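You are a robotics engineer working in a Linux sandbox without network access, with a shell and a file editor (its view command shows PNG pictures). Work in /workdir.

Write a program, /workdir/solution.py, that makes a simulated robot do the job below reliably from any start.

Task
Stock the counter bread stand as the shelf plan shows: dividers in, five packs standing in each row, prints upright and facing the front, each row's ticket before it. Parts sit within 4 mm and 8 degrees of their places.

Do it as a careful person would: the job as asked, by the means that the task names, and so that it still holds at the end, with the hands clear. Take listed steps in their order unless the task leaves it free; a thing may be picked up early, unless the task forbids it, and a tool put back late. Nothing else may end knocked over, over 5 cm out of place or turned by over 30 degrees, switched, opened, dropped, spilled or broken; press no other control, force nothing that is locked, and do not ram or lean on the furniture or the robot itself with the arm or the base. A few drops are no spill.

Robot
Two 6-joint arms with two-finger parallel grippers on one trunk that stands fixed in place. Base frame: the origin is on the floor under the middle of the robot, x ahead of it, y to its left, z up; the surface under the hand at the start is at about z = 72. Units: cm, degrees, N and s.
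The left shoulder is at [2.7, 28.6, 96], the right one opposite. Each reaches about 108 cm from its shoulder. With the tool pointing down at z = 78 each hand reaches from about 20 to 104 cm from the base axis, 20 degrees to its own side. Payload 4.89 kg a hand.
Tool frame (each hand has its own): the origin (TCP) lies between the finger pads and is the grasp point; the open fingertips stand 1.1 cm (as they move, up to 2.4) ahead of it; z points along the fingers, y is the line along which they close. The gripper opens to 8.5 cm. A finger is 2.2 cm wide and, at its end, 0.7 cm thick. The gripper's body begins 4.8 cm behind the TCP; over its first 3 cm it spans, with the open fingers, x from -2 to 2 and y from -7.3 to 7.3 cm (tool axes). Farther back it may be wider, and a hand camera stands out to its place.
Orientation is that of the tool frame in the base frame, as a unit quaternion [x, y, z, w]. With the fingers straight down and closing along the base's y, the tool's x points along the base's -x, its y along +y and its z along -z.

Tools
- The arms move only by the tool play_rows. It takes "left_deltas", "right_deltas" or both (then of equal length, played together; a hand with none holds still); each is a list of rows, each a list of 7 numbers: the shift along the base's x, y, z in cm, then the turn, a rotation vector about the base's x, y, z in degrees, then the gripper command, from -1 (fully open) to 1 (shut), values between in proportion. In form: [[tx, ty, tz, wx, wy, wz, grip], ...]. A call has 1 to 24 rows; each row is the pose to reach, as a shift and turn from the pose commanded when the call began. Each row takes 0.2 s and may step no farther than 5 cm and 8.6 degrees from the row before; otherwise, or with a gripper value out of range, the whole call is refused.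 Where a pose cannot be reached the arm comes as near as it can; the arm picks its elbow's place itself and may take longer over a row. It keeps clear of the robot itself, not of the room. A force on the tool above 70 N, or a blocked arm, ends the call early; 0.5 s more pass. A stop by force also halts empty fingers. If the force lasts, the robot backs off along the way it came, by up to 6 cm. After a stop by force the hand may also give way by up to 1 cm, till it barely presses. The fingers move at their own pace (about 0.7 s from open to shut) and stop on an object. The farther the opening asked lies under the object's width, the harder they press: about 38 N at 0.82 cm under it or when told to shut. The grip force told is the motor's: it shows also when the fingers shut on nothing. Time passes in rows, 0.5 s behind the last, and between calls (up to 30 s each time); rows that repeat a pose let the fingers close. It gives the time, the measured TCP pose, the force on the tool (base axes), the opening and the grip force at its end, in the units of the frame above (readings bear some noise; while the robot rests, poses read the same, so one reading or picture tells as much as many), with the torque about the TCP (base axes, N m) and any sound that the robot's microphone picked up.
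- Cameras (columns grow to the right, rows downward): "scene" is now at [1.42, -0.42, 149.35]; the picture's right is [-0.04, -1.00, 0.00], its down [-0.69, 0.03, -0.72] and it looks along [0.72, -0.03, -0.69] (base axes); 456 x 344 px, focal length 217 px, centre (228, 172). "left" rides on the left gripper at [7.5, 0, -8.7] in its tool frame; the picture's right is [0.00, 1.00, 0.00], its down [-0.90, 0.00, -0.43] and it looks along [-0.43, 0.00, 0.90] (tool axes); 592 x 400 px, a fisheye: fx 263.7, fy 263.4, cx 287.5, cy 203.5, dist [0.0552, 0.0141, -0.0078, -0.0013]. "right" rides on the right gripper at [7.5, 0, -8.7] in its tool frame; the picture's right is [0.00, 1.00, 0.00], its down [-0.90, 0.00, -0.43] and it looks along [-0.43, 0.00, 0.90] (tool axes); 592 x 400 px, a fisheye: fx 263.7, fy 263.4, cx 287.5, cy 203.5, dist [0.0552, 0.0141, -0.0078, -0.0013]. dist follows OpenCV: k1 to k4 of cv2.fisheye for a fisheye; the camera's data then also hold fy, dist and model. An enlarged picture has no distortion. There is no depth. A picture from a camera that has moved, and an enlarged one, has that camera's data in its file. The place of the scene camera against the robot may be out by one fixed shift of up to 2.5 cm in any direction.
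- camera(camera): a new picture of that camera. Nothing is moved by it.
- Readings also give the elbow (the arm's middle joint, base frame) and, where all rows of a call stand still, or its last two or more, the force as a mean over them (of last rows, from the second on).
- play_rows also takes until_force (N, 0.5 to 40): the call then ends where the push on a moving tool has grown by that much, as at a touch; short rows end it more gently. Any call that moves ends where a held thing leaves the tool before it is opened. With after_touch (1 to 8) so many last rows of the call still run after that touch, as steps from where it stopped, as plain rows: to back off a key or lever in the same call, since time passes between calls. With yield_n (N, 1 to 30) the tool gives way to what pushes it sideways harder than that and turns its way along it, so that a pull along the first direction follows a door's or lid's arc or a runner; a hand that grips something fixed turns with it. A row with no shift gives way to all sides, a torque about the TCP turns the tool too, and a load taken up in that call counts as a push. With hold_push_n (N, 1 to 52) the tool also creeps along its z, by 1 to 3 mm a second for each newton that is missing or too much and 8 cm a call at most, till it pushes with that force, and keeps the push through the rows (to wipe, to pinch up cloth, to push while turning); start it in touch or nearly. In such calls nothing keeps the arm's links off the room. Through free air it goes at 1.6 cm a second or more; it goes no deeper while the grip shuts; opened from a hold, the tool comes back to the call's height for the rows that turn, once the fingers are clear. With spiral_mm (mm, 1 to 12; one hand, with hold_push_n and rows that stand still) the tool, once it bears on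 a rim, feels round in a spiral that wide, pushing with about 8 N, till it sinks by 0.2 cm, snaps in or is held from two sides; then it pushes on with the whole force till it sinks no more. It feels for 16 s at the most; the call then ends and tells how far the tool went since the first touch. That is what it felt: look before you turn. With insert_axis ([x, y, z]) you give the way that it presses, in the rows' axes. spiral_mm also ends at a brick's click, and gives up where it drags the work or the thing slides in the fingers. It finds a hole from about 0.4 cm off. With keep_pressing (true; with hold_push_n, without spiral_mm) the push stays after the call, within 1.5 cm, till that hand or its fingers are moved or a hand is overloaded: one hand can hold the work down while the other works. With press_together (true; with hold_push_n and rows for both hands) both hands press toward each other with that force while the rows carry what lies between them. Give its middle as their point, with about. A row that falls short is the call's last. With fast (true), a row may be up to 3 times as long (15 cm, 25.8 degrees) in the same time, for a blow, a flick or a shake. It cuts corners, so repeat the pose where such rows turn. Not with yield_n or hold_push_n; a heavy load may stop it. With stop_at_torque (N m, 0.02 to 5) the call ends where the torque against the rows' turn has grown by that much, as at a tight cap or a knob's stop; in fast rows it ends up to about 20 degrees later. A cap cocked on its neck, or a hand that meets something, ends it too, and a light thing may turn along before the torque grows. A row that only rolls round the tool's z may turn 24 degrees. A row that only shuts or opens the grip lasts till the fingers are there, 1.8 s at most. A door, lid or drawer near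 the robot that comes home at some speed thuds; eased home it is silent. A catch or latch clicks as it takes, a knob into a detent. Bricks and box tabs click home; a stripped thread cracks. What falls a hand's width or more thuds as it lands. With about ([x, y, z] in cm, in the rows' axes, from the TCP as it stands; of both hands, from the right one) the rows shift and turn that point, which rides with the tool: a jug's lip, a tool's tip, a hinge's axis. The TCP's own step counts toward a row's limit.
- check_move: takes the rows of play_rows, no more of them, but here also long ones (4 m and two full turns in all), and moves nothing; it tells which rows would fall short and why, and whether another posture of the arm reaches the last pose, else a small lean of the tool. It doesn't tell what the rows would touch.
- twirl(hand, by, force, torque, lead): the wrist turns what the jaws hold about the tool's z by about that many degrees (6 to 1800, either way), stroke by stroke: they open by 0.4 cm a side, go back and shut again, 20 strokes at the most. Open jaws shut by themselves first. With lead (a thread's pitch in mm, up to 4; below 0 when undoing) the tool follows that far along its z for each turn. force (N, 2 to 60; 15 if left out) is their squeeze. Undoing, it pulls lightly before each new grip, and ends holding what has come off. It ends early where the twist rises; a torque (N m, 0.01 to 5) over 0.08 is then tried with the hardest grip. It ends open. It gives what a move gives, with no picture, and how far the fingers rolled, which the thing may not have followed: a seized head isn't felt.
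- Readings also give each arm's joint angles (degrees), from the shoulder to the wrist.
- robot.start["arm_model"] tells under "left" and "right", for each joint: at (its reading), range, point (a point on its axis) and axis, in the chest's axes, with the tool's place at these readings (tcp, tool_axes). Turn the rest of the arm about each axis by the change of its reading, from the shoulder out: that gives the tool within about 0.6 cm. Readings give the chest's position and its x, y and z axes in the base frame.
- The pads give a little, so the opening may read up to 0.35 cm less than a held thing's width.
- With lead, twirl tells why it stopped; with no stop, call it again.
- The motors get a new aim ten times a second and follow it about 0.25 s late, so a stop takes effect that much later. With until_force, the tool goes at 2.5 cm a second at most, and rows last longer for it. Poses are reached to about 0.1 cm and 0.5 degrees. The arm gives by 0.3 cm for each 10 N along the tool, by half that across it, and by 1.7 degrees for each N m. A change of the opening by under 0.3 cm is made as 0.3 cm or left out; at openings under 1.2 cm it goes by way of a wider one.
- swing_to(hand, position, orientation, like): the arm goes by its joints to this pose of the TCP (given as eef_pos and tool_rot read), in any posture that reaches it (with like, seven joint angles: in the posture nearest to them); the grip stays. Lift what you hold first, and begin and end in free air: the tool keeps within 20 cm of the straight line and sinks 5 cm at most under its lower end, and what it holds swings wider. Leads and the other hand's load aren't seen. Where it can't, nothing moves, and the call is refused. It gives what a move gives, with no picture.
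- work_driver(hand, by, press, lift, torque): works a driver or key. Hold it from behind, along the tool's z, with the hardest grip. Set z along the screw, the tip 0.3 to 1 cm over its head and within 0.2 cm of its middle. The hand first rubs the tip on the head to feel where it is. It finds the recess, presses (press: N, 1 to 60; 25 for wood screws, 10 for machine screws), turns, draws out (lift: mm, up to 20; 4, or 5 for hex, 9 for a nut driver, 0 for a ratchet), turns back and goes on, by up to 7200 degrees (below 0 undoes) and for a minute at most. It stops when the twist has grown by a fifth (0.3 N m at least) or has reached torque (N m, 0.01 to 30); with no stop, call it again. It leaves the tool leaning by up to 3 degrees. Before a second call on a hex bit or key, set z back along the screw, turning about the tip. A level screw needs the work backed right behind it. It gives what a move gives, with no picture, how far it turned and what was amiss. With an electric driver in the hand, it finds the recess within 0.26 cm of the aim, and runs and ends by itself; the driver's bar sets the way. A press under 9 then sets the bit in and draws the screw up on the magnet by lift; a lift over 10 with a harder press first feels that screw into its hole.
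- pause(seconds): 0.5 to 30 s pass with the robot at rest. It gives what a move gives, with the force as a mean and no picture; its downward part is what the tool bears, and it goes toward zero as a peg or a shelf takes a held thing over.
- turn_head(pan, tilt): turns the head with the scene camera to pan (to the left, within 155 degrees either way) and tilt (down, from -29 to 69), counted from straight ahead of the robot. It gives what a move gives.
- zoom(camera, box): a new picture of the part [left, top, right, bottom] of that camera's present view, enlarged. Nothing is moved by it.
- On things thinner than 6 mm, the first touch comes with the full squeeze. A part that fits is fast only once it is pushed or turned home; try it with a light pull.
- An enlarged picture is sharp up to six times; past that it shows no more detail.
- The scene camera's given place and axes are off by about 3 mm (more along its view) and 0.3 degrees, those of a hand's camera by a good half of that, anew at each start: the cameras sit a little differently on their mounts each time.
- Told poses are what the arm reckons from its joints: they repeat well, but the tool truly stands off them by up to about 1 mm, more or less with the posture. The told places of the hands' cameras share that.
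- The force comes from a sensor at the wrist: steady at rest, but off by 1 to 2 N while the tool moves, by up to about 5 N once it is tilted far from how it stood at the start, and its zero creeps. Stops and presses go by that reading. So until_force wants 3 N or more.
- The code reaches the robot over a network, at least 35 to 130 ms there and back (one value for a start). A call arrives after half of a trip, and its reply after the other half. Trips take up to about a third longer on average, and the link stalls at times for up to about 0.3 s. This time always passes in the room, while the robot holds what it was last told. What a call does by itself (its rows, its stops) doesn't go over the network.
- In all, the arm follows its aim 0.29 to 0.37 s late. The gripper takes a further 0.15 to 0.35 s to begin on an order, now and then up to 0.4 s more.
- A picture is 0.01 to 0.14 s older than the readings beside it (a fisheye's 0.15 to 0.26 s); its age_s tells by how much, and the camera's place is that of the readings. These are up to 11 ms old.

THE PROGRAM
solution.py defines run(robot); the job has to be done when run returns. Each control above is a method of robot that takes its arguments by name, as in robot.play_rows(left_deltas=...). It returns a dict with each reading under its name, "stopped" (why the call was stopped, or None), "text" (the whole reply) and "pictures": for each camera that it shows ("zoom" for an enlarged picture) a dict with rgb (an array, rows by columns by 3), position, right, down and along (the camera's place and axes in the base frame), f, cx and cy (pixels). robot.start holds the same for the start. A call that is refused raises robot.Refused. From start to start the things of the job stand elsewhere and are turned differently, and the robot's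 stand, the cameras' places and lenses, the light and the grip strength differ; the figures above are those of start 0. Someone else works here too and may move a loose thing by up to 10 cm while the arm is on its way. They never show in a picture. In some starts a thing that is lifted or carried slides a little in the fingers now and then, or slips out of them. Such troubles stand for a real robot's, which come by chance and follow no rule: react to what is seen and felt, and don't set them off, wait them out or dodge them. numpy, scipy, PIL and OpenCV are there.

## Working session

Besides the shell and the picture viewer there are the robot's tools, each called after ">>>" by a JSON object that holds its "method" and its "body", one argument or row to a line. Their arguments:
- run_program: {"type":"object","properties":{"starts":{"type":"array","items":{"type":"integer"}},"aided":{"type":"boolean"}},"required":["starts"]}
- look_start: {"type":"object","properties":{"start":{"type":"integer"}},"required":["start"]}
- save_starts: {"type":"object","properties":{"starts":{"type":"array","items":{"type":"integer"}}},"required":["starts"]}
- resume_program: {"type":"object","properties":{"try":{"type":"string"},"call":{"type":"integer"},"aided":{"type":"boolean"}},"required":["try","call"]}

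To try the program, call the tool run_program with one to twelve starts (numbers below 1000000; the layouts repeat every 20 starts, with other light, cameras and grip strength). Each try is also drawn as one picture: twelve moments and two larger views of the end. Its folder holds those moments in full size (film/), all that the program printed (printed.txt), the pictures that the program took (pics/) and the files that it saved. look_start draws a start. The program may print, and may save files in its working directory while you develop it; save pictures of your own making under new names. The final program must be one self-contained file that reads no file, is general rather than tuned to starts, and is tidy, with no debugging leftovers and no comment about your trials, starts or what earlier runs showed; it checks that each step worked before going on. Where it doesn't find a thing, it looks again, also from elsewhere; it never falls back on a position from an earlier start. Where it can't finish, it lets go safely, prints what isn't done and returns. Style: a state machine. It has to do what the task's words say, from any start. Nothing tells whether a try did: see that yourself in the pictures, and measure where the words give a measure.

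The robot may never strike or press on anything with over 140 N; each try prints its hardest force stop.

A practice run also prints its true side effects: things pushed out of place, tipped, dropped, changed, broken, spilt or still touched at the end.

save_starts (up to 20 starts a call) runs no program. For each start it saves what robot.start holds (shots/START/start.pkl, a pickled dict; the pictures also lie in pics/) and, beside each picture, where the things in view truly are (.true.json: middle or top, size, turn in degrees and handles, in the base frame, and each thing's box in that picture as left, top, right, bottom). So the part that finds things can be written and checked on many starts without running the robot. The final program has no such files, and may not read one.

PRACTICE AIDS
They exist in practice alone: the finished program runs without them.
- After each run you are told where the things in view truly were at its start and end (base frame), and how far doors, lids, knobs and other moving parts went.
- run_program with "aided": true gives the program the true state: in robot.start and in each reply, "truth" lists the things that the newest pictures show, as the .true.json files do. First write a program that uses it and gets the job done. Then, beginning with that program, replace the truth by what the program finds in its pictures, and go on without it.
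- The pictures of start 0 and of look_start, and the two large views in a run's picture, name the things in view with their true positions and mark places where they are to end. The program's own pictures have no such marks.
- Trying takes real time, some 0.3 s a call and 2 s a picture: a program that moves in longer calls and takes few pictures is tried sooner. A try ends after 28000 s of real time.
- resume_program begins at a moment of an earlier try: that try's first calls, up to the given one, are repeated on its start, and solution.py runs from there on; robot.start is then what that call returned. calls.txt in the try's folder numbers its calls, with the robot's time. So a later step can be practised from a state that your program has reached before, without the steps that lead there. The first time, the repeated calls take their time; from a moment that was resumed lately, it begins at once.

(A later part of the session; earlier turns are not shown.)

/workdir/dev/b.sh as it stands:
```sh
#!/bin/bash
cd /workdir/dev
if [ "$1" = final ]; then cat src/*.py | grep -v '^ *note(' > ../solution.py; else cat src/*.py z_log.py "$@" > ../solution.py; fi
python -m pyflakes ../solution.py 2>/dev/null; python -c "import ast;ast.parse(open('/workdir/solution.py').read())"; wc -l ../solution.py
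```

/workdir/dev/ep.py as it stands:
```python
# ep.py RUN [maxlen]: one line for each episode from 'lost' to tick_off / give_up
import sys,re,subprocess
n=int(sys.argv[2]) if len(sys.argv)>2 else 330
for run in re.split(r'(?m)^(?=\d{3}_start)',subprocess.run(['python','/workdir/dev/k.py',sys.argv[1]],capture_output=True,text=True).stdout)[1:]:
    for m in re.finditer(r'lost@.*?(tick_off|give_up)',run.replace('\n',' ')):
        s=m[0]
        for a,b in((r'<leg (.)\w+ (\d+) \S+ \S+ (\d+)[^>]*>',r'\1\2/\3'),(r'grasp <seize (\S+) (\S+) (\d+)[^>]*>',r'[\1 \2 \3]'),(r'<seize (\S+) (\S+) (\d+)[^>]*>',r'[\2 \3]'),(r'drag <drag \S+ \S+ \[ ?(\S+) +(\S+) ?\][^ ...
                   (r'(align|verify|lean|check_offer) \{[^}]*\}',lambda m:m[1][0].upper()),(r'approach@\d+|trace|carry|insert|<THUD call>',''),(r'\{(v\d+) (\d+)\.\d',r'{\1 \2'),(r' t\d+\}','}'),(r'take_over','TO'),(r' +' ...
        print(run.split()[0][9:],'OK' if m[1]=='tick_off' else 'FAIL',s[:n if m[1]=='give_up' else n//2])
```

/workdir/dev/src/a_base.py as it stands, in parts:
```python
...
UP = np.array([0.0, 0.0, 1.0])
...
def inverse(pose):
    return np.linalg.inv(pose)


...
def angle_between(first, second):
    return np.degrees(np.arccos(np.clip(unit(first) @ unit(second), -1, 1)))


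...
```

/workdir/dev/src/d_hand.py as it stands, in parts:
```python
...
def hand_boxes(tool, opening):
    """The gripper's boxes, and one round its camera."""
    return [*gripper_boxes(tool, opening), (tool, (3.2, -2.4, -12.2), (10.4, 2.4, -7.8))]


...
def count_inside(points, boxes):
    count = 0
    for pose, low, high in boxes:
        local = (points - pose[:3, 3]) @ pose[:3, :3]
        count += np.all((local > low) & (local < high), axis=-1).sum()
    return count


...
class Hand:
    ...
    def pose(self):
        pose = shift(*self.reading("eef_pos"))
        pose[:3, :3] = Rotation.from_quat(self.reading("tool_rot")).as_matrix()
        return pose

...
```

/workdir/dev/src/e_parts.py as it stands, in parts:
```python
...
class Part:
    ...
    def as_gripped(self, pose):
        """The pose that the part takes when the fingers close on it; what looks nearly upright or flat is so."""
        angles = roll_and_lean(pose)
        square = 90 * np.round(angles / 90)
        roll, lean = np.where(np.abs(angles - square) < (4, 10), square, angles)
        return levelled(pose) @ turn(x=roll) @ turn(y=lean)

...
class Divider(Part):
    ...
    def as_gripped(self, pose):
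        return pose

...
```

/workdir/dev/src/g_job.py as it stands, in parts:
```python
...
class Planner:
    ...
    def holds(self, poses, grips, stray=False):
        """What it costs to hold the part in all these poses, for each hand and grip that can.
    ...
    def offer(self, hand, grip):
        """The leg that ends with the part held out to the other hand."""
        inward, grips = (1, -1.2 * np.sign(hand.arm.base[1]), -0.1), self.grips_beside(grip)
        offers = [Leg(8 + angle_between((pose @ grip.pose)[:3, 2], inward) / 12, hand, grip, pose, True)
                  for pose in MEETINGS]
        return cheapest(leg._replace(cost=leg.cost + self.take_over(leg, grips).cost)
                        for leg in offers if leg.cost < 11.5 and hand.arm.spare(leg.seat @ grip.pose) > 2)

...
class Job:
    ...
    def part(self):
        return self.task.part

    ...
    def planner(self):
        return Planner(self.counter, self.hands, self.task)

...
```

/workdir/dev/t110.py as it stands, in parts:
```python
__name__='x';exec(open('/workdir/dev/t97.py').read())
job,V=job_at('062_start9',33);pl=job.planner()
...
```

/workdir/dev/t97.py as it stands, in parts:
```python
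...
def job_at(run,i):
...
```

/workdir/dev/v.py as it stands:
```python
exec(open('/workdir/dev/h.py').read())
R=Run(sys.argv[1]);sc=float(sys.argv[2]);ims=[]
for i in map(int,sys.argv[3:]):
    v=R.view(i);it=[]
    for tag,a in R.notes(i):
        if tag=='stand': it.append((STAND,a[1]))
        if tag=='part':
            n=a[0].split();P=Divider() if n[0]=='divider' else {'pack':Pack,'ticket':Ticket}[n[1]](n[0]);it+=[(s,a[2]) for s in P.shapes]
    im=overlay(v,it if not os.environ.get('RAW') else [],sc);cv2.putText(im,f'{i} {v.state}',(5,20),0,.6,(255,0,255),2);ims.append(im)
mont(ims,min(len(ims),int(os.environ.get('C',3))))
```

>>> {"method": "run_program", "body": {
  "starts": [14,17,7,8,11,15,18,19],
  "aided": true
}}

```text
start 14: the program ran to its end; ended at 1824 s after 726 calls; force stops 0; side effects: none; picture: runs/064_start14/film.png
truly, at the start (base frame, cm): counter bread stand middle [72.4, 1.0, 76.0], turned -95.0 degrees; row divider middle [73.6, -42.6, 75.3], turned -73.0 degrees; row divider middle [74.6, -46.0, 75.3], turned -73.0 degrees; fresh soft roll pack middle [60.9, -29.9, 75.7], turned -91.0 degrees; fresh soft roll pack middle [66.1, -29.9, 75.7], turned -91.0 degrees; fresh soft roll pack middle [71.3, -29.9, 75.7], turned -91.0 degrees; fresh soft roll pack middle [76.5, -29.9, 75.7], turned -91.0 degrees; fresh soft roll pack middle [81.6, -29.9, 75.7], turned -91.0 degrees; soft roll ticket middle [96.0, -43.8, 75.0], turned -99.0 degrees; fresh milk roll pack middle [74.5, 47.5, 75.7], turned -108.0 degrees; fresh milk roll pack middle [79.4, 46.0, 75.7], turned -108.0 degrees; fresh milk roll pack middle [84.4, 44.4, 75.7], turned -108.0 degrees; fresh milk roll pack middle [89.4, 42.8, 75.7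], turned -108.0 degrees; fresh milk roll pack middle [94.2, 41.3, 75.7], turned -108.0 degrees; milk roll ticket middle [98.5, -28.8, 75.0], turned -99.0 degrees; fresh bean roll pack middle [70.7, 35.6, 75.7], turned -108.0 degrees
truly, at the end (base frame, cm): counter bread stand middle [72.4, 1.0, 76.0], turned -95.0 degrees; row divider middle [74.8, 7.1, 76.9], turned -95.0 degrees; row divider middle [73.7, -5.4, 76.9], turned -95.0 degrees; fresh soft roll pack middle [82.2, 12.8, 77.7], turned -95.0 degrees; fresh soft roll pack middle [78.6, 13.1, 77.7], turned -94.0 degrees; fresh soft roll pack middle [75.0, 13.3, 77.7], turned -94.0 degrees; fresh soft roll pack middle [71.4, 13.7, 77.7], turned -94.0 degrees; fresh soft roll pack middle [67.8, 14.0, 77.7], turned -94.0 degrees; soft roll ticket middle [61.2, 14.4, 75.6], turned 175.0 degrees; fresh milk roll pack middle [81.1, 0.3, 77.7], turned -95.0 degrees; fresh milk roll pack middle [77.5, 0.5, 77.7], turned -94.0 degrees; fresh milk roll pack middle [73.9, 0.9, 77.7], turned -94.0 degrees; fresh milk roll pack middle [70.3, 1.2, 77.7], turned -94.0 degrees; fresh milk roll pack middle [66.7, 1.6, 77.7], turned -95.0 degrees; milk roll ticket middle [60.1, 2.1, 75.0], turned -95.0 degrees; fresh bean roll pack middle [80.0, -12.3, 77.7], turned -95.0 degrees
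Trouble: the step 'carry' does not succeed.
Not done: green ticket.

start 17: the program ran to its end; ended at 1925 s after 814 calls; force stops 0; side effects: none; picture: runs/064_start17/film.png
truly, at the start (base frame, cm): counter bread stand middle [81.2, 2.2, 76.0], turned -91.0 degrees; row divider middle [74.1, -42.1, 75.3], turned -102.0 degrees; row divider middle [73.4, -45.7, 75.3], turned -102.0 degrees; fresh soft roll pack middle [65.0, -28.9, 75.7], turned -86.0 degrees; fresh soft roll pack middle [70.1, -28.5, 75.7], turned -86.0 degrees; fresh soft roll pack middle [75.3, -28.0, 75.7], turned -86.0 degrees; fresh soft roll pack middle [80.5, -27.6, 75.7], turned -86.0 degrees; fresh soft roll pack middle [85.6, -27.2, 75.7], turned -86.0 degrees; soft roll ticket middle [102.0, -37.9, 75.0], turned -75.0 degrees; fresh milk roll pack middle [63.9, 42.5, 75.7], turned -90.0 degrees; fresh milk roll pack middle [69.1, 42.5, 75.7], turned -91.0 degrees; fresh milk roll pack middle [74.3, 42.4, 75.7], turned -90.0 degrees; fresh milk roll pack middle [79.5, 42.4, 75.7], turned -90.0 degrees; fresh milk roll pack middle [84.6, 42.4, 75.7], turned -91.0 degrees; milk roll ticket middle [98.0, -23.2, 75.0], turned -75.0 degrees; fresh bean roll pack middle [63.9, 30.0, 75.7], turned -90.0 degrees
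truly, at the end (base frame, cm): counter bread stand middle [81.2, 2.2, 76.0], turned -91.0 degrees; row divider middle [83.1, 8.5, 76.9], turned -91.0 degrees; row divider middle [83.0, -4.1, 76.9], turned -90.0 degrees; fresh soft roll pack middle [90.0, 14.7, 77.7], turned -90.0 degrees; fresh soft roll pack middle [86.4, 14.7, 77.7], turned -90.0 degrees; fresh soft roll pack middle [82.8, 14.7, 77.7], turned -89.0 degrees; fresh soft roll pack middle [79.2, 14.7, 77.7], turned -90.0 degrees; fresh soft roll pack middle [75.6, 14.8, 77.7], turned -89.0 degrees; soft roll ticket middle [69.1, 14.9, 75.0], turned -91.0 degrees; fresh milk roll pack middle [89.9, 2.0, 77.7], turned -91.0 degrees; fresh milk roll pack middle [86.3, 2.2, 77.7], turned -90.0 degrees; fresh milk roll pack middle [82.7, 2.2, 77.7], turned -89.0 degrees; fresh milk roll pack middle [79.1, 2.4, 77.7], turned -89.0 degrees; fresh milk roll pack middle [75.5, 2.3, 77.7], turned -88.0 degrees; milk roll ticket middle [87.7, -12.1, 76.6], turned -89.0 degrees; fresh bean roll pack middle [89.8, -10.4, 77.7], turned -91.0 degrees
Trouble: a blue ticket is not to be found.
Not done: blue ticket.

start 7: the program ran to its end; ended at 1829 s after 692 calls; force stops 0; side effects: none; picture: runs/064_start7/film.png
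truly, at the start (base frame, cm): counter bread stand middle [70.8, -8.8, 76.0], turned -93.0 degrees; row divider middle [68.4, -53.5, 75.3], turned -70.0 degrees; row divider middle [69.6, -56.9, 75.3], turned -70.0 degrees; fresh soft roll pack middle [59.9, -40.7, 75.7], turned -88.0 degrees; fresh soft roll pack middle [65.1, -40.4, 75.7], turned -87.0 degrees; fresh soft roll pack middle [70.3, -40.1, 75.7], turned -87.0 degrees; fresh soft roll pack middle [75.5, -39.9, 75.7], turned -88.0 degrees; fresh soft roll pack middle [80.6, -39.6, 75.7], turned -88.0 degrees; soft roll ticket middle [88.4, -49.8, 75.0], turned -86.0 degrees; fresh milk roll pack middle [64.6, 37.5, 75.7], turned -98.0 degrees; fresh milk roll pack middle [69.7, 36.8, 75.7], turned -98.0 degrees; fresh milk roll pack middle [74.9, 36.1, 75.7], turned -98.0 degrees; fresh milk roll pack middle [80.0, 35.4, 75.7], turned -98.0 degrees; fresh milk roll pack middle [85.1, 34.8, 75.7], turned -99.0 degrees; milk roll ticket middle [87.3, -34.6, 75.0], turned -86.0 degrees; fresh bean roll pack middle [62.9, 25.1, 75.7], turned -98.0 degrees
truly, at the end (base frame, cm): counter bread stand middle [70.8, -8.8, 76.0], turned -93.0 degrees; row divider middle [73.1, -2.6, 76.9], turned -93.0 degrees; row divider middle [72.3, -15.2, 76.9], turned -93.0 degrees; fresh soft roll pack middle [80.2, 3.3, 77.7], turned -93.0 degrees; fresh soft roll pack middle [76.6, 3.5, 77.7], turned -93.0 degrees; fresh soft roll pack middle [73.0, 3.7, 77.7], turned -92.0 degrees; fresh soft roll pack middle [69.4, 3.9, 77.7], turned -92.0 degrees; fresh soft roll pack middle [65.8, 4.1, 77.7], turned -92.0 degrees; soft roll ticket middle [59.3, 4.5, 75.0], turned -93.0 degrees; fresh milk roll pack middle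 [79.5, -9.2, 77.7], turned -93.0 degrees; fresh milk roll pack middle [75.8, -9.1, 77.7], turned -92.0 degrees; fresh milk roll pack middle [72.2, -8.9, 77.7], turned -91.0 degrees; fresh milk roll pack middle [68.7, -8.6, 77.7], turned -91.0 degrees; fresh milk roll pack middle [65.1, -8.4, 77.7], turned -91.0 degrees; milk roll ticket middle [58.5, -8.1, 75.0], turned -93.0 degrees; fresh bean roll pack middle [78.8, -21.9, 77.7], turned -94.0 degrees
The stand is stocked.

start 8: the program ran to its end; ended at 2278 s after 977 calls; force stops 0; side effects: none; picture: runs/064_start8/film.png
truly, at the start (base frame, cm): counter bread stand middle [71.2, 1.5, 76.0], turned -87.0 degrees; row divider middle [72.1, -42.3, 75.3], turned -95.0 degrees; row divider middle [71.8, -45.8, 75.3], turned -95.0 degrees; fresh soft roll pack middle [59.4, -28.4, 75.7], turned -98.0 degrees; fresh soft roll pack middle [64.5, -29.0, 75.7], turned -97.0 degrees; fresh soft roll pack middle [69.7, -29.7, 75.7], turned -97.0 degrees; fresh soft roll pack middle [74.8, -30.3, 75.7], turned -98.0 degrees; fresh soft roll pack middle [79.9, -30.9, 75.7], turned -98.0 degrees; soft roll ticket middle [90.6, -35.7, 75.0], turned -89.0 degrees; fresh milk roll pack middle [62.7, 42.6, 75.7], turned -72.0 degrees; fresh milk roll pack middle [67.6, 44.2, 75.7], turned -72.0 degrees; fresh milk roll pack middle [72.5, 45.8, 75.7], turned -72.0 degrees; fresh milk roll pack middle [77.5, 47.5, 75.7], turned -72.0 degrees; fresh milk roll pack middle [82.3, 49.1, 75.7], turned -72.0 degrees; milk roll ticket middle [90.2, -20.5, 75.0], turned -89.0 degrees; fresh bean roll pack middle [66.6, 30.7, 75.7], turned -72.0 degrees
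truly, at the end (base frame, cm): counter bread stand middle [71.2, 1.5, 76.0], turned -87.0 degrees; row divider middle [72.7, 7.8, 76.9], turned -87.0 degrees; row divider middle [73.4, -4.7, 76.9], turned -87.0 degrees; fresh soft roll pack middle [79.2, 14.4, 77.7], turned -87.0 degrees; fresh soft roll pack middle [75.6, 14.4, 77.7], turned -87.0 degrees; fresh soft roll pack middle [72.0, 14.1, 77.7], turned -86.0 degrees; fresh soft roll pack middle [68.4, 14.1, 77.7], turned -86.0 degrees; fresh soft roll pack middle [64.8, 13.7, 77.7], turned -86.0 degrees; soft roll ticket middle [67.9, -11.9, 76.6], turned -88.0 degrees; fresh milk roll pack middle [79.9, 1.9, 77.7], turned -87.0 degrees; fresh milk roll pack middle [76.2, 1.7, 77.7], turned -85.0 degrees; fresh milk roll pack middle [72.6, 1.5, 77.7], turned -85.0 degrees; fresh milk roll pack middle [69.0, 1.4, 77.7], turned -86.0 degrees; fresh milk roll pack middle [65.4, 1.2, 77.7], turned -86.0 degrees; milk roll ticket middle [59.0, 0.8, 75.0], turned -87.0 degrees; fresh bean roll pack middle [80.6, -10.5, 77.7], turned -88.0 degrees
Trouble: a green ticket is not to be found.
Not done: green ticket.

start 11: the program ran to its end; ended at 2732 s after 977 calls; force stops 0; side effects: none; picture: runs/064_start11/film.png
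truly, at the start (base frame, cm): counter bread stand middle [70.8, -4.8, 76.0], turned -91.0 degrees; row divider middle [63.6, -45.7, 75.3], turned -85.0 degrees; row divider middle [63.9, -49.3, 75.3], turned -85.0 degrees; fresh soft roll pack middle [58.1, -34.0, 75.7], turned -90.0 degrees; fresh soft roll pack middle [63.3, -34.0, 75.7], turned -90.0 degrees; fresh soft roll pack middle [68.5, -34.0, 75.7], turned -90.0 degrees; fresh soft roll pack middle [73.7, -34.0, 75.7], turned -90.0 degrees; fresh soft roll pack middle [78.8, -33.9, 75.7], turned -91.0 degrees; soft roll ticket middle [89.3, -40.8, 75.0], turned -93.0 degrees; fresh milk roll pack middle [59.9, 38.4, 75.7], turned -73.0 degrees; fresh milk roll pack middle [64.9, 39.9, 75.7], turned -74.0 degrees; fresh milk roll pack middle [69.8, 41.4, 75.7], turned -73.0 degrees; fresh milk roll pack middle [74.8, 42.9, 75.7], turned -73.0 degrees; fresh milk roll pack middle [79.7, 44.4, 75.7], turned -74.0 degrees; milk roll ticket middle [90.1, -25.6, 75.0], turned -93.0 degrees; fresh bean roll pack middle [63.5, 26.4, 75.7], turned -73.0 degrees
truly, at the end (base frame, cm): counter bread stand middle [71.0, -4.8, 76.0], turned -91.0 degrees; row divider middle [73.0, 1.4, 76.9], turned -91.0 degrees; row divider middle [72.7, -11.1, 76.9], turned -91.0 degrees; fresh soft roll pack middle [79.9, 7.7, 77.7], turned -92.0 degrees; fresh soft roll pack middle [76.3, 7.7, 77.7], turned -91.0 degrees; fresh soft roll pack middle [72.8, 7.6, 77.7], turned -91.0 degrees; fresh soft roll pack middle [69.2, 7.9, 77.7], turned -90.0 degrees; fresh soft roll pack middle [65.6, 8.0, 77.7], turned -90.0 degrees; soft roll ticket middle [58.8, 8.0, 75.0], turned -91.0 degrees; fresh milk roll pack middle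 [79.3, -4.7, 77.4], turned -88.0 degrees; fresh milk roll pack middle [75.4, -4.7, 77.6], turned -86.0 degrees; fresh milk roll pack middle [71.8, -4.9, 77.7], turned -88.0 degrees; fresh milk roll pack middle [68.3, -4.9, 77.7], turned -90.0 degrees; fresh milk roll pack middle [64.7, -4.7, 77.7], turned -92.0 degrees; milk roll ticket middle [61.0, 4.5, 76.0], turned -19.0 degrees; fresh bean roll pack middle [79.1, -17.5, 77.5], turned -88.0 degrees
Trouble: the step 'approach' does not succeed.
Not done: pink pack, pink pack, blue pack, blue pack, blue ticket.

start 15: the program ran to its end; ended at 2176 s after 839 calls; force stops 0; side effects: none; picture: runs/064_start15/film.png
truly, at the start (base frame, cm): counter bread stand middle [75.9, 1.5, 76.0], turned -93.0 degrees; row divider middle [67.8, -40.7, 75.3], turned -79.0 degrees; row divider middle [68.5, -44.3, 75.3], turned -79.0 degrees; fresh soft roll pack middle [62.0, -29.9, 75.7], turned -88.0 degrees; fresh soft roll pack middle [67.1, -29.7, 75.7], turned -88.0 degrees; fresh soft roll pack middle [72.3, -29.5, 75.7], turned -88.0 degrees; fresh soft roll pack middle [77.5, -29.2, 75.7], turned -88.0 degrees; fresh soft roll pack middle [82.6, -29.0, 75.7], turned -88.0 degrees; soft roll ticket middle [94.6, -45.2, 75.0], turned -74.0 degrees; fresh milk roll pack middle [74.3, 48.6, 75.7], turned -109.0 degrees; fresh milk roll pack middle [79.2, 46.9, 75.7], turned -109.0 degrees; fresh milk roll pack middle [84.1, 45.2, 75.7], turned -109.0 degrees; fresh milk roll pack middle [89.0, 43.5, 75.7], turned -109.0 degrees; fresh milk roll pack middle [93.9, 41.9, 75.7], turned -110.0 degrees; milk roll ticket middle [90.3, -30.6, 75.0], turned -74.0 degrees; fresh bean roll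 pack middle [70.2, 36.7, 75.7], turned -109.0 degrees
truly, at the end (base frame, cm): counter bread stand middle [75.9, 1.5, 76.0], turned -93.0 degrees; row divider middle [78.2, 7.7, 76.9], turned -93.0 degrees; row divider middle [77.5, -4.9, 76.9], turned -93.0 degrees; fresh soft roll pack middle [85.3, 13.5, 77.7], turned -93.0 degrees; fresh soft roll pack middle [81.7, 13.7, 77.7], turned -93.0 degrees; fresh soft roll pack middle [78.1, 13.9, 77.7], turned -92.0 degrees; fresh soft roll pack middle [74.5, 14.1, 77.7], turned -92.0 degrees; fresh soft roll pack middle [71.0, 14.1, 77.7], turned -93.0 degrees; soft roll ticket middle [64.4, 14.7, 75.0], turned -93.0 degrees; fresh milk roll pack middle [84.6, 0.9, 77.7], turned -94.0 degrees; fresh milk roll pack middle [81.1, 1.2, 77.7], turned -93.0 degrees; fresh milk roll pack middle [77.2, 1.5, 77.5], turned -92.0 degrees; fresh milk roll pack middle [73.5, 1.6, 77.7], turned -93.0 degrees; fresh milk roll pack middle [69.8, 1.8, 77.7], turned -92.0 degrees; milk roll ticket middle [63.7, 2.2, 75.0], turned -94.0 degrees; fresh bean roll pack middle [83.9, -11.7, 77.7], turned -93.0 degrees
Trouble: the step 'approach' does not succeed.
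Not done: pink ticket.

start 18: the program ran to its end; ended at 2432 s after 967 calls; force stops 0; side effects: none; picture: runs/064_start18/film.png
truly, at the start (base frame, cm): counter bread stand middle [76.9, -10.0, 76.0], turned -86.0 degrees; row divider middle [71.0, -53.1, 75.3], turned -69.0 degrees; row divider middle [72.3, -56.5, 75.3], turned -69.0 degrees; fresh soft roll pack middle [61.9, -40.4, 75.7], turned -85.0 degrees; fresh soft roll pack middle [67.1, -39.9, 75.7], turned -85.0 degrees; fresh soft roll pack middle [72.3, -39.4, 75.7], turned -85.0 degrees; fresh soft roll pack middle [77.5, -38.9, 75.7], turned -85.0 degrees; fresh soft roll pack middle [82.5, -38.4, 75.7], turned -86.0 degrees; soft roll ticket middle [94.8, -54.5, 75.0], turned -71.0 degrees; fresh milk roll pack middle [68.9, 33.2, 75.7], turned -71.0 degrees; fresh milk roll pack middle [73.8, 35.0, 75.7], turned -71.0 degrees; fresh milk roll pack middle [78.7, 36.7, 75.7], turned -71.0 degrees; fresh milk roll pack middle [83.6, 38.4, 75.7], turned -71.0 degrees; fresh milk roll pack middle [88.4, 40.1, 75.7], turned -71.0 degrees; milk roll ticket middle [89.9, -40.1, 75.0], turned -71.0 degrees; fresh bean roll pack middle [73.0, 21.4, 75.7], turned -71.0 degrees
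truly, at the end (base frame, cm): counter bread stand middle [75.8, -9.7, 76.0], turned -89.0 degrees; row divider middle [77.6, -3.4, 76.9], turned -89.0 degrees; row divider middle [77.8, -16.0, 76.9], turned -89.0 degrees; fresh soft roll pack middle [84.3, 2.7, 77.7], turned -90.0 degrees; fresh soft roll pack middle [80.7, 2.9, 77.7], turned -89.0 degrees; fresh soft roll pack middle [77.1, 2.7, 77.7], turned -89.0 degrees; fresh soft roll pack middle [73.5, 2.6, 77.7], turned -89.0 degrees; fresh soft roll pack middle [69.8, 2.8, 77.6], turned -88.0 degrees; soft roll ticket middle [63.4, 2.6, 75.0], turned -89.0 degrees; fresh milk roll pack middle [84.5, -9.8, 77.7], turned -90.0 degrees; fresh milk roll pack middle [81.1, -9.7, 77.7], turned -92.0 degrees; fresh milk roll pack middle [77.5, -9.6, 77.7], turned -93.0 degrees; fresh milk roll pack middle [73.7, -9.7, 77.7], turned -88.0 degrees; fresh milk roll pack middle [70.1, -9.8, 77.7], turned -87.0 degrees; milk roll ticket middle [63.6, -10.0, 75.0], turned -89.0 degrees; fresh bean roll pack middle [84.7, -22.1, 77.7], turned -90.0 degrees
The stand is stocked.

start 19: the program ran to its end; ended at 3176 s after 1192 calls; force stops 0; side effects: none; picture: runs/064_start19/film.png
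truly, at the start (base frame, cm): counter bread stand middle [73.7, -8.9, 76.0], turned -87.0 degrees; row divider middle [75.4, -52.1, 75.3], turned -117.0 degrees; row divider middle [73.7, -55.3, 75.3], turned -117.0 degrees; fresh soft roll pack middle [64.9, -38.3, 75.7], turned -86.0 degrees; fresh soft roll pack middle [70.0, -38.0, 75.7], turned -86.0 degrees; fresh soft roll pack middle [75.2, -37.6, 75.7], turned -86.0 degrees; fresh soft roll pack middle [80.4, -37.2, 75.7], turned -86.0 degrees; fresh soft roll pack middle [85.5, -36.8, 75.7], turned -87.0 degrees; soft roll ticket middle [95.5, -50.6, 75.0], turned -103.0 degrees; fresh milk roll pack middle [67.8, 33.7, 75.7], turned -88.0 degrees; fresh milk roll pack middle [73.0, 34.0, 75.7], turned -88.0 degrees; fresh milk roll pack middle [78.2, 34.2, 75.7], turned -88.0 degrees; fresh milk roll pack middle [83.4, 34.5, 75.7], turned -88.0 degrees; fresh milk roll pack middle [88.5, 34.7, 75.7], turned -88.0 degrees; milk roll ticket middle [99.0, -35.8, 75.0], turned -103.0 degrees; fresh bean roll pack middle [68.4, 21.2, 75.7], turned -88.0 degrees
truly, at the end (base frame, cm): counter bread stand middle [73.9, -8.9, 76.0], turned -87.0 degrees; row divider middle [75.4, -2.5, 76.9], turned -87.0 degrees; row divider middle [76.1, -15.2, 76.9], turned -87.0 degrees; fresh soft roll pack middle [81.9, 4.1, 77.7], turned -87.0 degrees; fresh soft roll pack middle [78.3, 3.9, 77.7], turned -87.0 degrees; fresh soft roll pack middle [74.7, 3.8, 77.7], turned -86.0 degrees; fresh soft roll pack middle [71.1, 3.6, 77.7], turned -86.0 degrees; fresh soft roll pack middle [67.5, 3.3, 77.7], turned -86.0 degrees; soft roll ticket middle [70.7, -23.7, 76.6], turned -87.0 degrees; fresh milk roll pack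 middle [82.6, -8.6, 77.7], turned -87.0 degrees; fresh milk roll pack middle [70.5, -8.8, 76.2], turned -87.0 degrees; fresh milk roll pack middle [77.6, 34.2, 75.7], turned -89.0 degrees; fresh milk roll pack middle [82.8, 34.4, 75.7], turned -89.0 degrees; fresh milk roll pack middle [87.9, 34.6, 75.7], turned -89.0 degrees; milk roll ticket middle [61.6, -9.6, 75.0], turned -87.0 degrees; fresh bean roll pack middle [83.3, -21.0, 77.7], turned -87.0 degrees
Trouble: the step 'judge' does not succeed.
Trouble: the step 'approach' does not succeed.
Not done: blue pack, blue pack, blue pack, blue pack, green ticket.
```

```bash
cd /workdir/dev && python ep.py '064*' 900 | cut -c1-900
```

```text
11 OK lost@310 {v61 85 (4,0,4) r-4,-88 y2 e0.3} D(-1,0) {v64 67 (3,0,4) r-1,-88 y-0 e0.3} l56/0 [0.0 6.44 5] C TO [3.55 7] A V L L L tick_off
11 OK lost@492 {v95 25 (13,-24,0) r4,-83 y-7 e0.3} {v97 25 (13,-24,0) r0,-85 y-10 e0.4} D(1,0) {v101 44 (14,-24,0) r1,-82 y168 e0.2} D(-1,-3) {v105 45 (13,-26,0) r0,-88 y-10 e0.4} r25/0 [0.6 5.6 18] C C TO [0.4 23] A V tick_off
11 FAIL lost@603 {v118 4 (5,-8,9) r-8,-91 y-90 e0.8} {v121 31 (4,-8,9) r-0,-105 y-4 e0.4} {v124 10 (5,-8,9) r-8,-87 y-3 e0.3} D(1,0) {v127 10 (5,-8,8) r-3,-119 y-0 e0.6} D(2,-1) {v130 18 (6,-8,8) r-1,-106 y-16 e0.6} D(1,0) {v133 16 (6,-8,7) r1,-109 y-20 e0.7} r38/54 grasp {v136 16 (6,-8,7) r0,-130 y-23 e1.0} D(12,1) {v139 14 (7,-8,8) r-5,-85 y-13 e0.7} {v142 29 (7,-8,8) r1,-105 y166 e0.5} r39/35 grasp {v145 30 (7,-8,8) r1,-105 y168 e0.5} D(-1,-0) {v148 30 (7,-8,8) r0,-99 y179 e0.5} r38/27 [0.36 4.28 17] C TO [0.0 21] C TO [0.0 21] C TO [0.0 20] C lost@806 {v163 19 (-10,9,4) r32,96 y-106 e0.1} {v166 32 (-10,9,4) r-37,74 y73 e0.1} D(-3,-4) {v169 37 (-10,9,4) r-37,74 y73 e0.1} D(-3,-1) {v172 36 (-10,9,4) r-36,75 y73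 e0.1} D(-4,-2) {v175 38 (-10,9,4) r-37,73 y72 e0.1} give_up
11 OK lost@876 {v180 6 (-3,-18,9) r-43,-27 y-25} {v183 12 (-2,-18,9) r12,-143 y160} r40/0 [0.0 0.4 22] C C TO [0.4 23] A V tick_off
14 OK lost@361 {v69 79 (-4,0,4) r-2,-88 y1 e0.1} l56/4 [0.0 6.45 3] C TO [3.43 6] A V L tick_off
14 FAIL lost@477 {v91 4 (10,-30,5) r22,-8 y-1 e1.9} {v94 12 (10,-30,4) r62,78 y-103 e0.4} {v97 9 (10,-29,4) r-0,179 y179 e1.2} r0/0 [0.0 0.39 17] A back_out A feel_slot back_out A feel_slot back_out A feel_slot back_out A V {v106 15 (-12,13,4) r-6,-125 y-173 e0.6} l11/31 [0.0 0.68 19] {v109 15 (-13,13,4) r-89,-15 y-17 e0.7} l11/10 [0.0 0.52 17] A back_out A back_out A back_out A back_out A back_out A feel_slot back_out give_up
14 OK lost@620 {v121 14 (19,-17,2) r2,29 y79 e1.9} {v124 43 (19,-17,0) r1,90 y77 e0.1} r32/0 [0.55 4.39 4] C TO [0.39 15] A V tick_off
14 OK lost@680 {v134 36 (-15,-12,1) r-1,-116 y0} l25/0 [0.0 5.59 4] C TO [0.39 16] A V tick_off
15 OK lost@360 {v70 56 (-3,0,4) r-4,-89 y4 e0.2} l63/4 [0.0 6.39 4] C TO [3.43 6] A V L L L tick_off
15 OK lost@483 {v93 33 (-17,-4,0) r-2,-90 y24 e0.1} l25/0 [0.38 5.61 17] C TO [0.41 25] A V tick_off
15 OK lost@538 {v103 21 (12,-31,1) r1,-118 y-170 e0.2} {v106 26 (12,-31,1) r-2,-56 y8 e0.2} r0/521 grasp {v109 24 (13,-31,0) r-0,-83 y7 e0.2} D(0,1) {v113 33 (13,-30,1) r-1,-60 y6 e1.0} r27/0 [0.0 5.3 0] {v116 26 (13,-30,0) r-0,-81 y8 e0.2} D(1,2) {v118 30 (13,-28,0) r-3,-88 y4 e0.1} r25/0 [0.37 5.64 18] C C TO [0.41 25] A V tick_off
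15 FAIL lost@670 {v131 31 (7,-31,2) r5,-119 y171} D(-1,-3) {v134 26 (8,-31,2) r-1,-125 y-174} r0/333 grasp {v137 25 (8,-31,2) r-1,-126 y-173} r6/305 grasp {v140 26 (9,-31,2) r-0,-124 y-174} r0/375 grasp {v143 28 (9,-31,2) r-0,-124 y-174} r6/377 grasp {v146 29 (9,-31,2) r-0,-124 y-174} r0/377 grasp {v149 26 (10,-31,2) r-0,-126 y-173} r6/289 grasp {v152 29 (10,-31,2) r-0,-124 y-174} r0/360 [0.83 0.0 21] {v155 26 (12,-31,2) r0,-124 y-174} r6/351 grasp {v158 29 (13,-31,2) r0,-125 y-174} r8/381 grasp {v161 28 (14,-31,2) r0,-124 y-174} r2/427 grasp {v164 29 (16,-30,2) r-0,-126 y-173} give_up
17 OK lost@320 {v61 68 (-4,1,5) r-5,58 y132 e0.1} {v64 79 (-4,1,5) r-6,53 y130 e0.1} l5/0 [0.0 3.52 7] A V L tick_off
17 OK lost@461 {v90 6 (15,-39,3) r-0,-177 y-171 e1.0} {v93 21 (15,-39,2) r-0,179 y-172 e0.2} r0/0 [0.0 0.4 34] A V tick_off
17 FAIL lost@503 {v100 0 (24,4,8) r-34,76 y-62} {v103 2 (6,-15,8) r-54,-83 y-104 e3.0} find {v110 0 (24,4,8) r-34,76 y-62} {v113 0 (24,4,8) r-34,76 y-62} {v116 0 (24,4,8) r-34,76 y-62} {v119 0 (24,4,8) r-34,76 y-62} {v122 0 (25,-34,15) r-48,-63 y-66} {v125 1 (7,-15,8) r-35,20 y5} {v128 0 (-4,11,14) r39,103 y56} {v131 -0.0 (-1,-4,10) r-55,18 y-128} {v134 0 (-3,12,14) r-40,11 y-24} {v137 -0.0 (-4,1,11) r64,-4 y53} {v150 0 (-6,-53,14) r78,-8 y-168} {v153 -0.0 (-3,-69,8) r55,-0 y50} {v156 0 (-6,-26,14) r40,7 y-166} {v159 -0.0 (-3,-43,11) r-52,5 y-127} {v162 0 (-4,-6,15) r-28,117 y53} {v165 -0.0 (-3,-18,11) r-52,16 y-128} {v168 0 (-7,23,14) r25,125 y35} {v171 -0.0 (-5,37,11) r-2,156 y-53} {v174 0 (-7,47,15) r64,-15 y-173} {v177 -0.0 (-6,34,13) r19,135 y55} {v180 0 (25,30,8) r33,7 y70} {v183 0 (24,31,9) r-53,15 y131} {v186 0 (22,26,8) r69,-16 y21} {v189 0 (23,13,8) r23,-117 y156} {v192 0 (22,-
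17 OK lost@774 {v212 14 (19,-32,4) r-0,-176 y-164} r12/1 [0.0 5.6 17] A feel_slot V tick_off
18 OK lost@199 {v37 70 (2,-30,4) r-14,-43 y-8 e0.4} r0/0 [0.0 3.47 6] A V L tick_off
18 OK lost@432 {v78 90 (-3,-0,4) r0,88 y120 e0.4} r23/0 [0.0 6.32 5] C TO [3.47 6] align A V L tick_off
18 OK lost@567 {v102 14 (14,-46,3) r0,175 y-166 e0.3} {v105 14 (14,-46,3) r0,175 y-165 e0.3} r0/0 [0.0 0.4 34] lost@587 {v108 14 (14,-46,3) r0,174 y-164 e0.3} r0/0 [0.0 0.4 34] A V tick_off
18 OK lost@620 {v115 17 (-4,-24,4) r-2,-59 y-94 e0.8} {v118 35 (-4,-24,3) r-1,-99 y86 e0.1} D(1,-1) {v121 34 (-3,-24,3) r-1,-98 y88 e0.1} drag <drag 10.66 6.67 [ 0.07 -2.> {v124 33 (-3,-24,3) r-1,-96 y86 e0.2} D(-1,-1) {v127 34 (-4,-25,3) r-1,-97 y88 e0.2} r25/6 [0.0 5.61 16] C C TO [0.4 34] A V tick_off
18 OK lost@729 {v140 4 (-3,-32,7) r0,-164 y180} {v143 7 (-2,-32,6) r-4,162 y-6} {v146 9 (-2,-32,4) r0,-178 y-180} r0/0 [0.0 0.4 34] A V D(-1,0) {v151 13 (-13,-13,3) r0,177 y176} r0/0 [0.0 0.43 34] A V D(-1,-2) {v156 14 (-13,-13,3) r-0,175 y-179} r0/0 [0.0 0.4 34] A V D(-3,1) {v161 14 (-14,-12,3) r0,177 y175} r0/0 [0.0 0.4 33] A V r42/14 grasp {v166 12 (-13,-13,4) r0,178 y179} r0/0 [1.0 0.4 33] A V r42/0 grasp {v171 14 (-13,-13,4) r0,177 y174} r42/0 [0.
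19 FAIL lost@342 {v66 78 (-0,-0,4) r-4,-88 y3 e0.2} l45/0 grasp {v69 77 (-0,-0,4) r-5,-90 y3 e0.2} D(-1,0) {v72 44 (-1,0,5) r-0,-91 y2 e0.5} l56/0 [1.0 6.33 1] C TO [3.48 5] A back_out A revise <revised 1.28 1.96 [5.13 0. 5.7> back_out A revise <revised 1.35 3.06 [5.13 0. 5.7> V {v82 64 (1,-0,4) r2,101 y8 e0.3} D(-1,0) {v85 58 (-1,0,4) r3,90 y2 e0.3} r19/0 [1.02 6.37 6] C TO [3.36 7] A V L r0/0 {v92 1 (4,-0,6) r0,26 y4 e0.1} [0.89 3.36 5] A V L r0/0 {v96 1 (4,-0,6) r-0,27 y4 e0.1} [0.93 3.33 8] A V {v101 47 (3,-0,6) r-4,-1 y5 e0.1} L {v105 54 (4,-0,5) r-3,35 y5 e0.2} r0/0 [0.36 2.39 0] {v108 55 (2,0,4) r2,102 y13 e0.4} D(-5,-0) {v111 64 (-4,0,4) r3,91 y5 e0.2} give_up
19 FAIL lost@617 {v116 21 (-1,-15,9) r3,-117 y-178 e0.3} {v119 34 (-1,-14,9) r1,-116 y-177 e0.1} D(0,2) {v122 20 (-4,-14,8) r9,-130 y-17 e1.2} D(-4,-3) {v125 0 (2,-16,20) r50,-6 y2} {v128 12 (-4,-15,7) r-13,4 y-178 e2.9} r2/46 [0.75 0.0 26] {v131 0 (10,-25,12) r-48,-44 y-60} {v134 10 (-4,-14,7) r0,179 y0 e2.9} drag <drag 16.12 20.33 [ 0.09 -2.> {v137 0 (21,-10,14) r31,-45 y-48} {v140 9 (-4,-14,8) r-11,0 y-178} D(0,-5) {v143 0 (21,-11,14) r-48,15 y-106} {v146 10 (-4,-14,8) r-1,-1 y-179} r47/10 [0.79 0.0 28] {v149 1 (16,-26,8) r-46,-20 y-73} {v152 9 (-4,-14,8) r-6,-1 y-179} drag <drag 14.77 12.0 [ 0.12 -2.> {v155 0 (21,-11,11) r30,-68 y49} {v158 8 (-4,-14,8) r-13,-1 y-179} r42/7 [0.0 0.0 27] {v161 0 (11,-24,11) r-48,-41 y-61} {v164 9 (-4,-14,7) r-8,-1 y-179 e2.8} D(0,-8) {v167 2 (-3,-11,14) r4,165 y-174} {v170 9 (-4,-14,8) r-7,-1 y-179} {v173 9 (-4,-14,8) r11,0 y-179} r0/42 [0.68 0.0 29] {
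19 OK lost@906 {v199 0 (33,-17,7) r-41,-68 y36} {v202 0 (35,-18,11) r18,-135 y-131} find r9/0 {v205 1 (24,-28,3) r-0,-1 y-16 e0.0} [0.0 0.4 33] A feel_slot V tick_off
19 OK lost@957 {v212 46 (-18,-10,0) r0,89 y0} D(-2,-1) {v214 52 (-19,-11,0) r-1,89 y-1} D(-1,2) {v216 52 (-20,-9,0) r-0,92 y180} l18/4 [0.41 5.6 17] C TO [0.4 34] A V tick_off
7 OK lost@334 {v65 58 (1,-0,4) r-4,-86 y3 e0.2} l63/1 [0.0 6.28 19] lost@356 {v68 75 (1,-0,4) r-2,-91 y5 e0.3} l56/1 [0.0 6.52 3] C TO [3.48 7] A V L tick_off
7 OK lost@490 {v93 37 (-14,-6,0) r-2,-100 y-2 e0.2} D(-1,1) {v95 18 (-14,-6,0) r-3,-95 y-2 e0.4} r25/0 [0.0 5.6 20] C TO [0.4 18] A V tick_off
7 OK lost@557 {v105 24 (-18,4,0) r0,-90 y2 e0.2} l25/0 [0.62 5.6 4] C C TO [0.4 17] A V tick_off
7 OK lost@620 {v118 18 (-12,-7,3) r0,176 y-178} D(-2,1) {v121 42 (-15,-6,0) r-1,-90 y-5} l25/0 [0.57 5.6 4] C C TO [0.4 17] A V tick_off
8 OK lost@388 {v73 74 (-3,0,4) r-3,-89 y0 e0.3} r58/0 [0.0 6.33 4] C TO [3.44 5] A V L tick_off
8 FAIL lost@498 {v94 0 (3,-8,14) r40,7 y-170} {v97 5 (-4,-13,8) r-3,5 y-177} find {v109 0 (3,-11,15) r19,-10 y153} {v112 2 (-5,-13,8) r-31,-117 y-140} {v115 0 (3,-11,15) r19,-10 y153} {v118 2 (-5,-13,8) r69,-26 y31} {v121 0 (33,-20,9) r-21,-64 y-83} {v124 0 (30,-15,5) r44,-45 y38} {v127 0 (30,-26,9) r-9,110 y23} {v130 0 (25,-22,13) r76,-23 y6} {v133 0 (-2,38,13) r-10,-151 y-178} {v136 -0.0 (-1,26,9) r1,-154 y52} {v139 1 (-6,9,4) r-21,-120 y-164} {v142 0 (5,15,4) r50,-85 y26} {v145 0 (-4,-18,7) r-45,-88 y-89} {v148 -0.0 (-5,-16,9) r-56,15 y-54} {v151 4 (-5,-14,9) r1,154 y3} {v154 1 (-5,-15,7) r12,-28 y7} {v157 3 (-6,-13,10) r-8,149 y-10} {v160 4 (-3,-10,3) r15,139 y25} {v163 1 (-15,28,13) r-24,123 y-26} {v166 0 (5,16,4) r-41,-100 y-123} {v169 0 (-3,44,13) r61,-18 y-8} {v172 -0.0 (2,60,10) r-53,-6 y-54} {v185 0 (0,-51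,13) r-33,42 y-153} {v188 -0.0 (3,-68,6) r57,-10 y48} {v191 4 (-19,-26,10
8 OK lost@867 {v247 13 (-13,6,4) r-58,84 y106 e0.3} l45/0 [0.0 0.4 31] C TO [0.4 31] A V tick_off
8 OK lost@918 {v257 0 (25,-22,10) r18,-35 y3} {v260 0 (25,-23,7) r16,-129 y116} find r0/0 {v263 1 (17,-31,3) r-0,-0 y-2} [0.0 0.4 31] A V tick_off
```

```bash
cd /workdir/dev && cat slips.py; ls ../runs | sed 's/_start.*//' | sort | uniq -c | awk '{printf "%s:%s ",$2,$1}'; echo; for d in ../runs/0[2-6]*; do if [ -f $d/res.txt ] && ! grep -q -E 'dropplan|INJ' $d/res.txt; then n=$(grep -c '^lost.*ticket' $d/res.txt); t=$(grep -c '^tick_off.*ticket' $d/res.txt); p=$(grep -c '^lost.*pack' $d/res.txt); v=$(grep -c '^lost.*divider' $d/res.txt); echo "$(basename $d) $n $t $p $v"; fi; done | awk '{a+=$2;b+=$3;c+=$4;e+=$5;n++; if($2>0) printf "%s(%d) ",$1,$2} END{print "\n",n,"runs; ticket slips",a,"tickets placed",b,"pack slips",c,"divider",e}'
```

```text
# finds look-rounds (three pictures from about the same height, 100 degrees apart) in runs without a log
import glob,json,sys,numpy as np,cv2
ims=[]
for d in sorted(glob.glob(f'/workdir/runs/{sys.argv[1]}_start*'),key=lambda d:int(d.split('start')[-1])):
    fs=sorted(glob.glob(d+'/pics/*_zoom.json'),key=lambda f:int(f.split('/')[-1].split('_')[0]))
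    J=[json.load(open(f)) for f in fs];n=[int(f.split('/')[-1].split('_')[0]) for f in fs]
    yaw=[np.degrees(np.arctan2(-j['right'][0],j['right'][1])) for j in J];hits=[]
    for i in range(len(J)-2):
        if J[i]['position'][2]<130 and abs(yaw[i]+100)<14 and ((abs(yaw[i+1])<14 and abs(yaw[i+2]-100)<14 and n[i+2]-n[i]<9) or (abs(yaw[i+1]-100)<8 and abs(yaw[i]+100)<8 and n[i+1]-n[i]<5 and n[i]>45)):
            if not hits or n[i]-hits[-1]>10:
                im=cv2.resize(cv2.imread(fs[i].replace('json','png')),(300,300));cv2.putText(im,f"{d.split('start')[-1]}:{n[i]}",(4,18),0,.6,(0,255,255),2);ims.append(im)
            hits.append(n[i])
    print(d.split('_')[-1],hits[:9],'scene',[f.split('/')[-1][:3] for f in sorted(glob.glob(d+'/pics/*_scene.png'))][2:])
    if len(hits)>9: ims=ims[:len(ims)-sum(1 for a,b in zip(hits,hits[1:]) if b-a>10 and b>=hits[9])]
ims=ims[:16];ims+=[0*ims[0]]*(-len(ims)%4)
cv2.imwrite('/tmp/m.png',np.vstack([np.hstack(ims[i:i+4]) for i in range(0,len(ims),4)]))
002:1 003:1 004:1 005:1 006:1 007:1 008:1 009:6 010:2 011:2 012:2 013:4 014:1 015:4 016:1 017:1 018:1 019:1 020:12 021:8 022:1 023:1 024:1 025:10 026:8 027:4 028:4 029:4 030:12 031:3 032:4 033:12 034:6 035:3 036:12 037:6 038:5 039:12 040:6 041:5 042:5 043:12 044:1 045:1 046:1 047:12 048:1 049:1 050:1 051:1 052:1 053:1 054:12 055:8 056:1 057:1 058:1 059:1 060:1 061:1 062:6 063:6 064:8 
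025_start30(1) 030_start40(1) 030_start43(1) 030_start44(1) 033_start52(2) 033_start56(1) 036_start83(1) 039_start80(1) 
 98 runs; ticket slips 9 tickets placed 166 pack slips 17 divider 3
```

```bash
cd /workdir/dev && for r in 025_start30 030_start40 030_start43 030_start44 033_start52 033_start56 036_start83 039_start80; do python k.py $r | grep -A0 '^lost' | tail -2 | cut -c1-170 | sed "s/^/$r /"; done; python - <<'E'
import glob,re
for r in ['043_start87','047_start127']:
    print(open(f'/workdir/runs/{r}/printed.txt').read()[:300])
E
```

```text
025_start30 --
025_start30 lost@462 find 
030_start40 --
030_start40 lost@477 trace {v93 10.3 (-12,-7,3) r0,176 y-180} 
030_start43 --
030_start43 lost@638 trace {v127 12.9 (19,28,3) r-0,174 y-112} 
030_start44 lost@540 trace {v103 38.8 (19,10,0) r-1,86 y-180} 
033_start52 --
033_start52 lost@519 trace {v99 11.4 (11,-36,3) r-0,178 y175} 
033_start56 lost@441 trace {v85 10.3 (-13,13,3) r-0,174 y-178} tick_off find 
036_start83 lost@732 trace {v135 14.0 (26,24,3) r-0,175 y-114} 
039_start80 --
039_start80 lost@686 trace {v121 12.2 (-12,-13,3) r-0,176 y-178} 
Trouble: a green ticket is not to be found.
Not done: green ticket.

Trouble: a green ticket is not to be found.
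Not done: green ticket.
```

View /workdir/runs/064_start15/film.png

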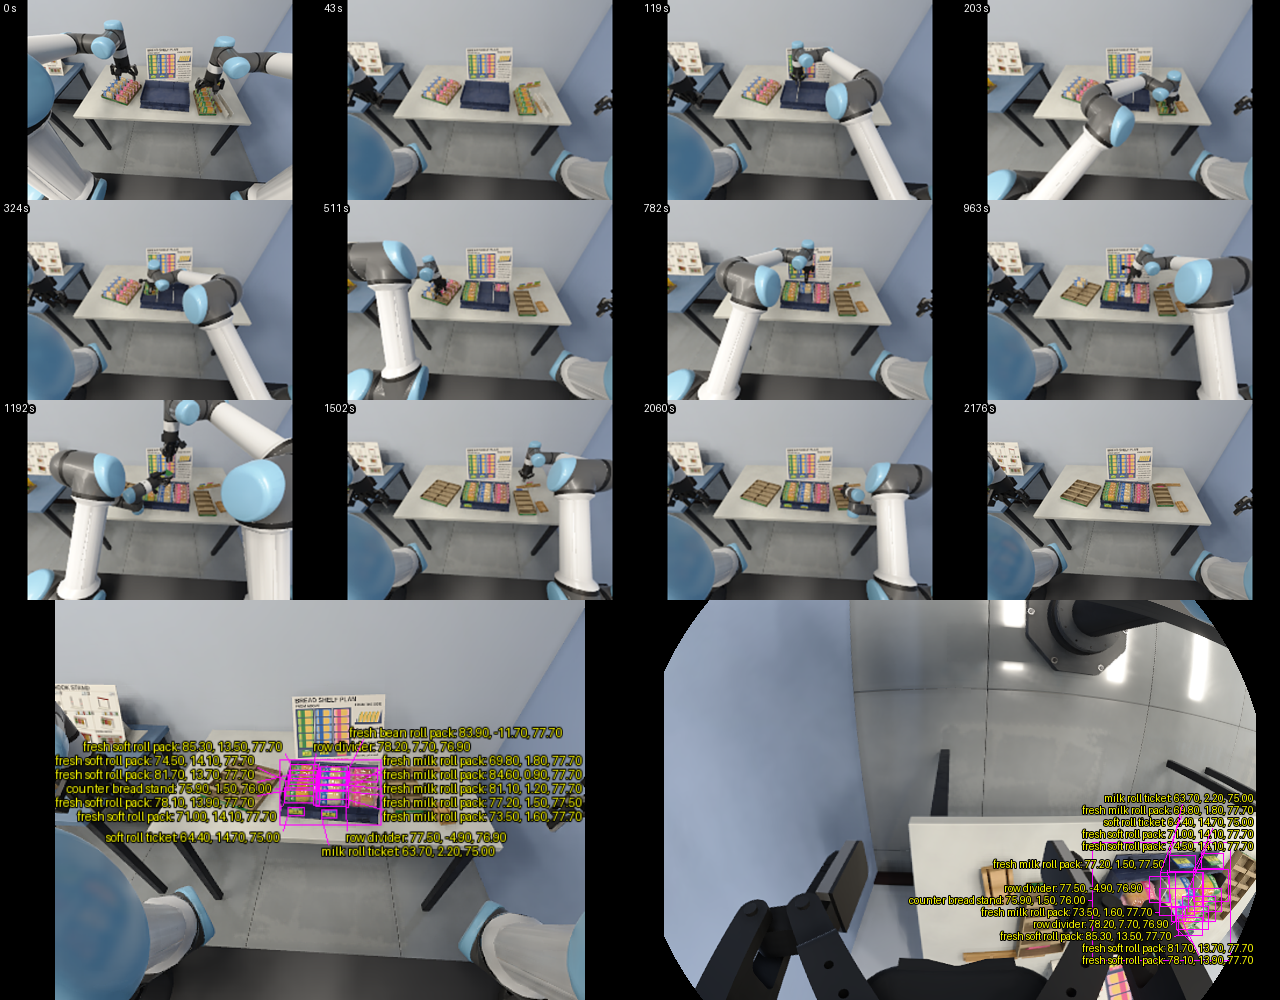

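```bash
cd /workdir/dev && cat > t111.py <<'E'
__name__='x';exec(open('/workdir/dev/t97.py').read())
job,V=job_at(sys.argv[1],int(sys.argv[2]));pl=job.planner();part=job.part;pose=part.as_gripped(job.seen);S=job.counter.stand
print((inverse(S)@pose).round(2)[:3].tolist(),len(job.crowd))
G=part.grips+part.edge_grips
for (h,grip),c in pl.holds([pose],G,True).items():
    tool=pose@grip.pose
    print(h.side[0],G.index(grip),round(angle_between(tool[:3,2],-UP)),round(c,1),'offer',round(float(pl.offer(h,grip).cost),1),[int(count_inside(job.crowd,[b])) for b in hand_boxes(tool,grip.ajar)])
E
./b.sh; python t111.py 064_start15 134; RAW=1 python v.py 064_start15 0.6 132 133 163
```

```text
2107 ../solution.py
[[0.57, -0.11, -0.81, 7.59], [0.06, 0.99, -0.09, -31.39], [0.82, 0.0, 0.58, 1.81]] 37126
r 0 55 1.9 offer inf [0, 0, 0, 68, 67, 301, 0, 0]
l 1 56 2.9 offer inf [0, 0, 0, 69, 77, 327, 0, 4]
r 1 56 2.0 offer inf [0, 0, 0, 69, 77, 327, 0, 4]
r 2 56 2.0 offer inf [0, 0, 0, 70, 76, 323, 0, 0]
r 6 55 1.9 offer inf [68, 67, 301, 0, 0, 0, 0, 0]
r 7 56 2.0 offer inf [70, 76, 323, 0, 0, 0, 0, 0]
l 8 56 2.9 offer inf [69, 77, 327, 0, 0, 0, 0, 0]
r 8 56 2.0 offer inf [69, 77, 327, 0, 0, 0, 0, 0]
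r 22 20 0.8 offer inf [35, 0, 0, 35, 0, 0, 0, 0]
```

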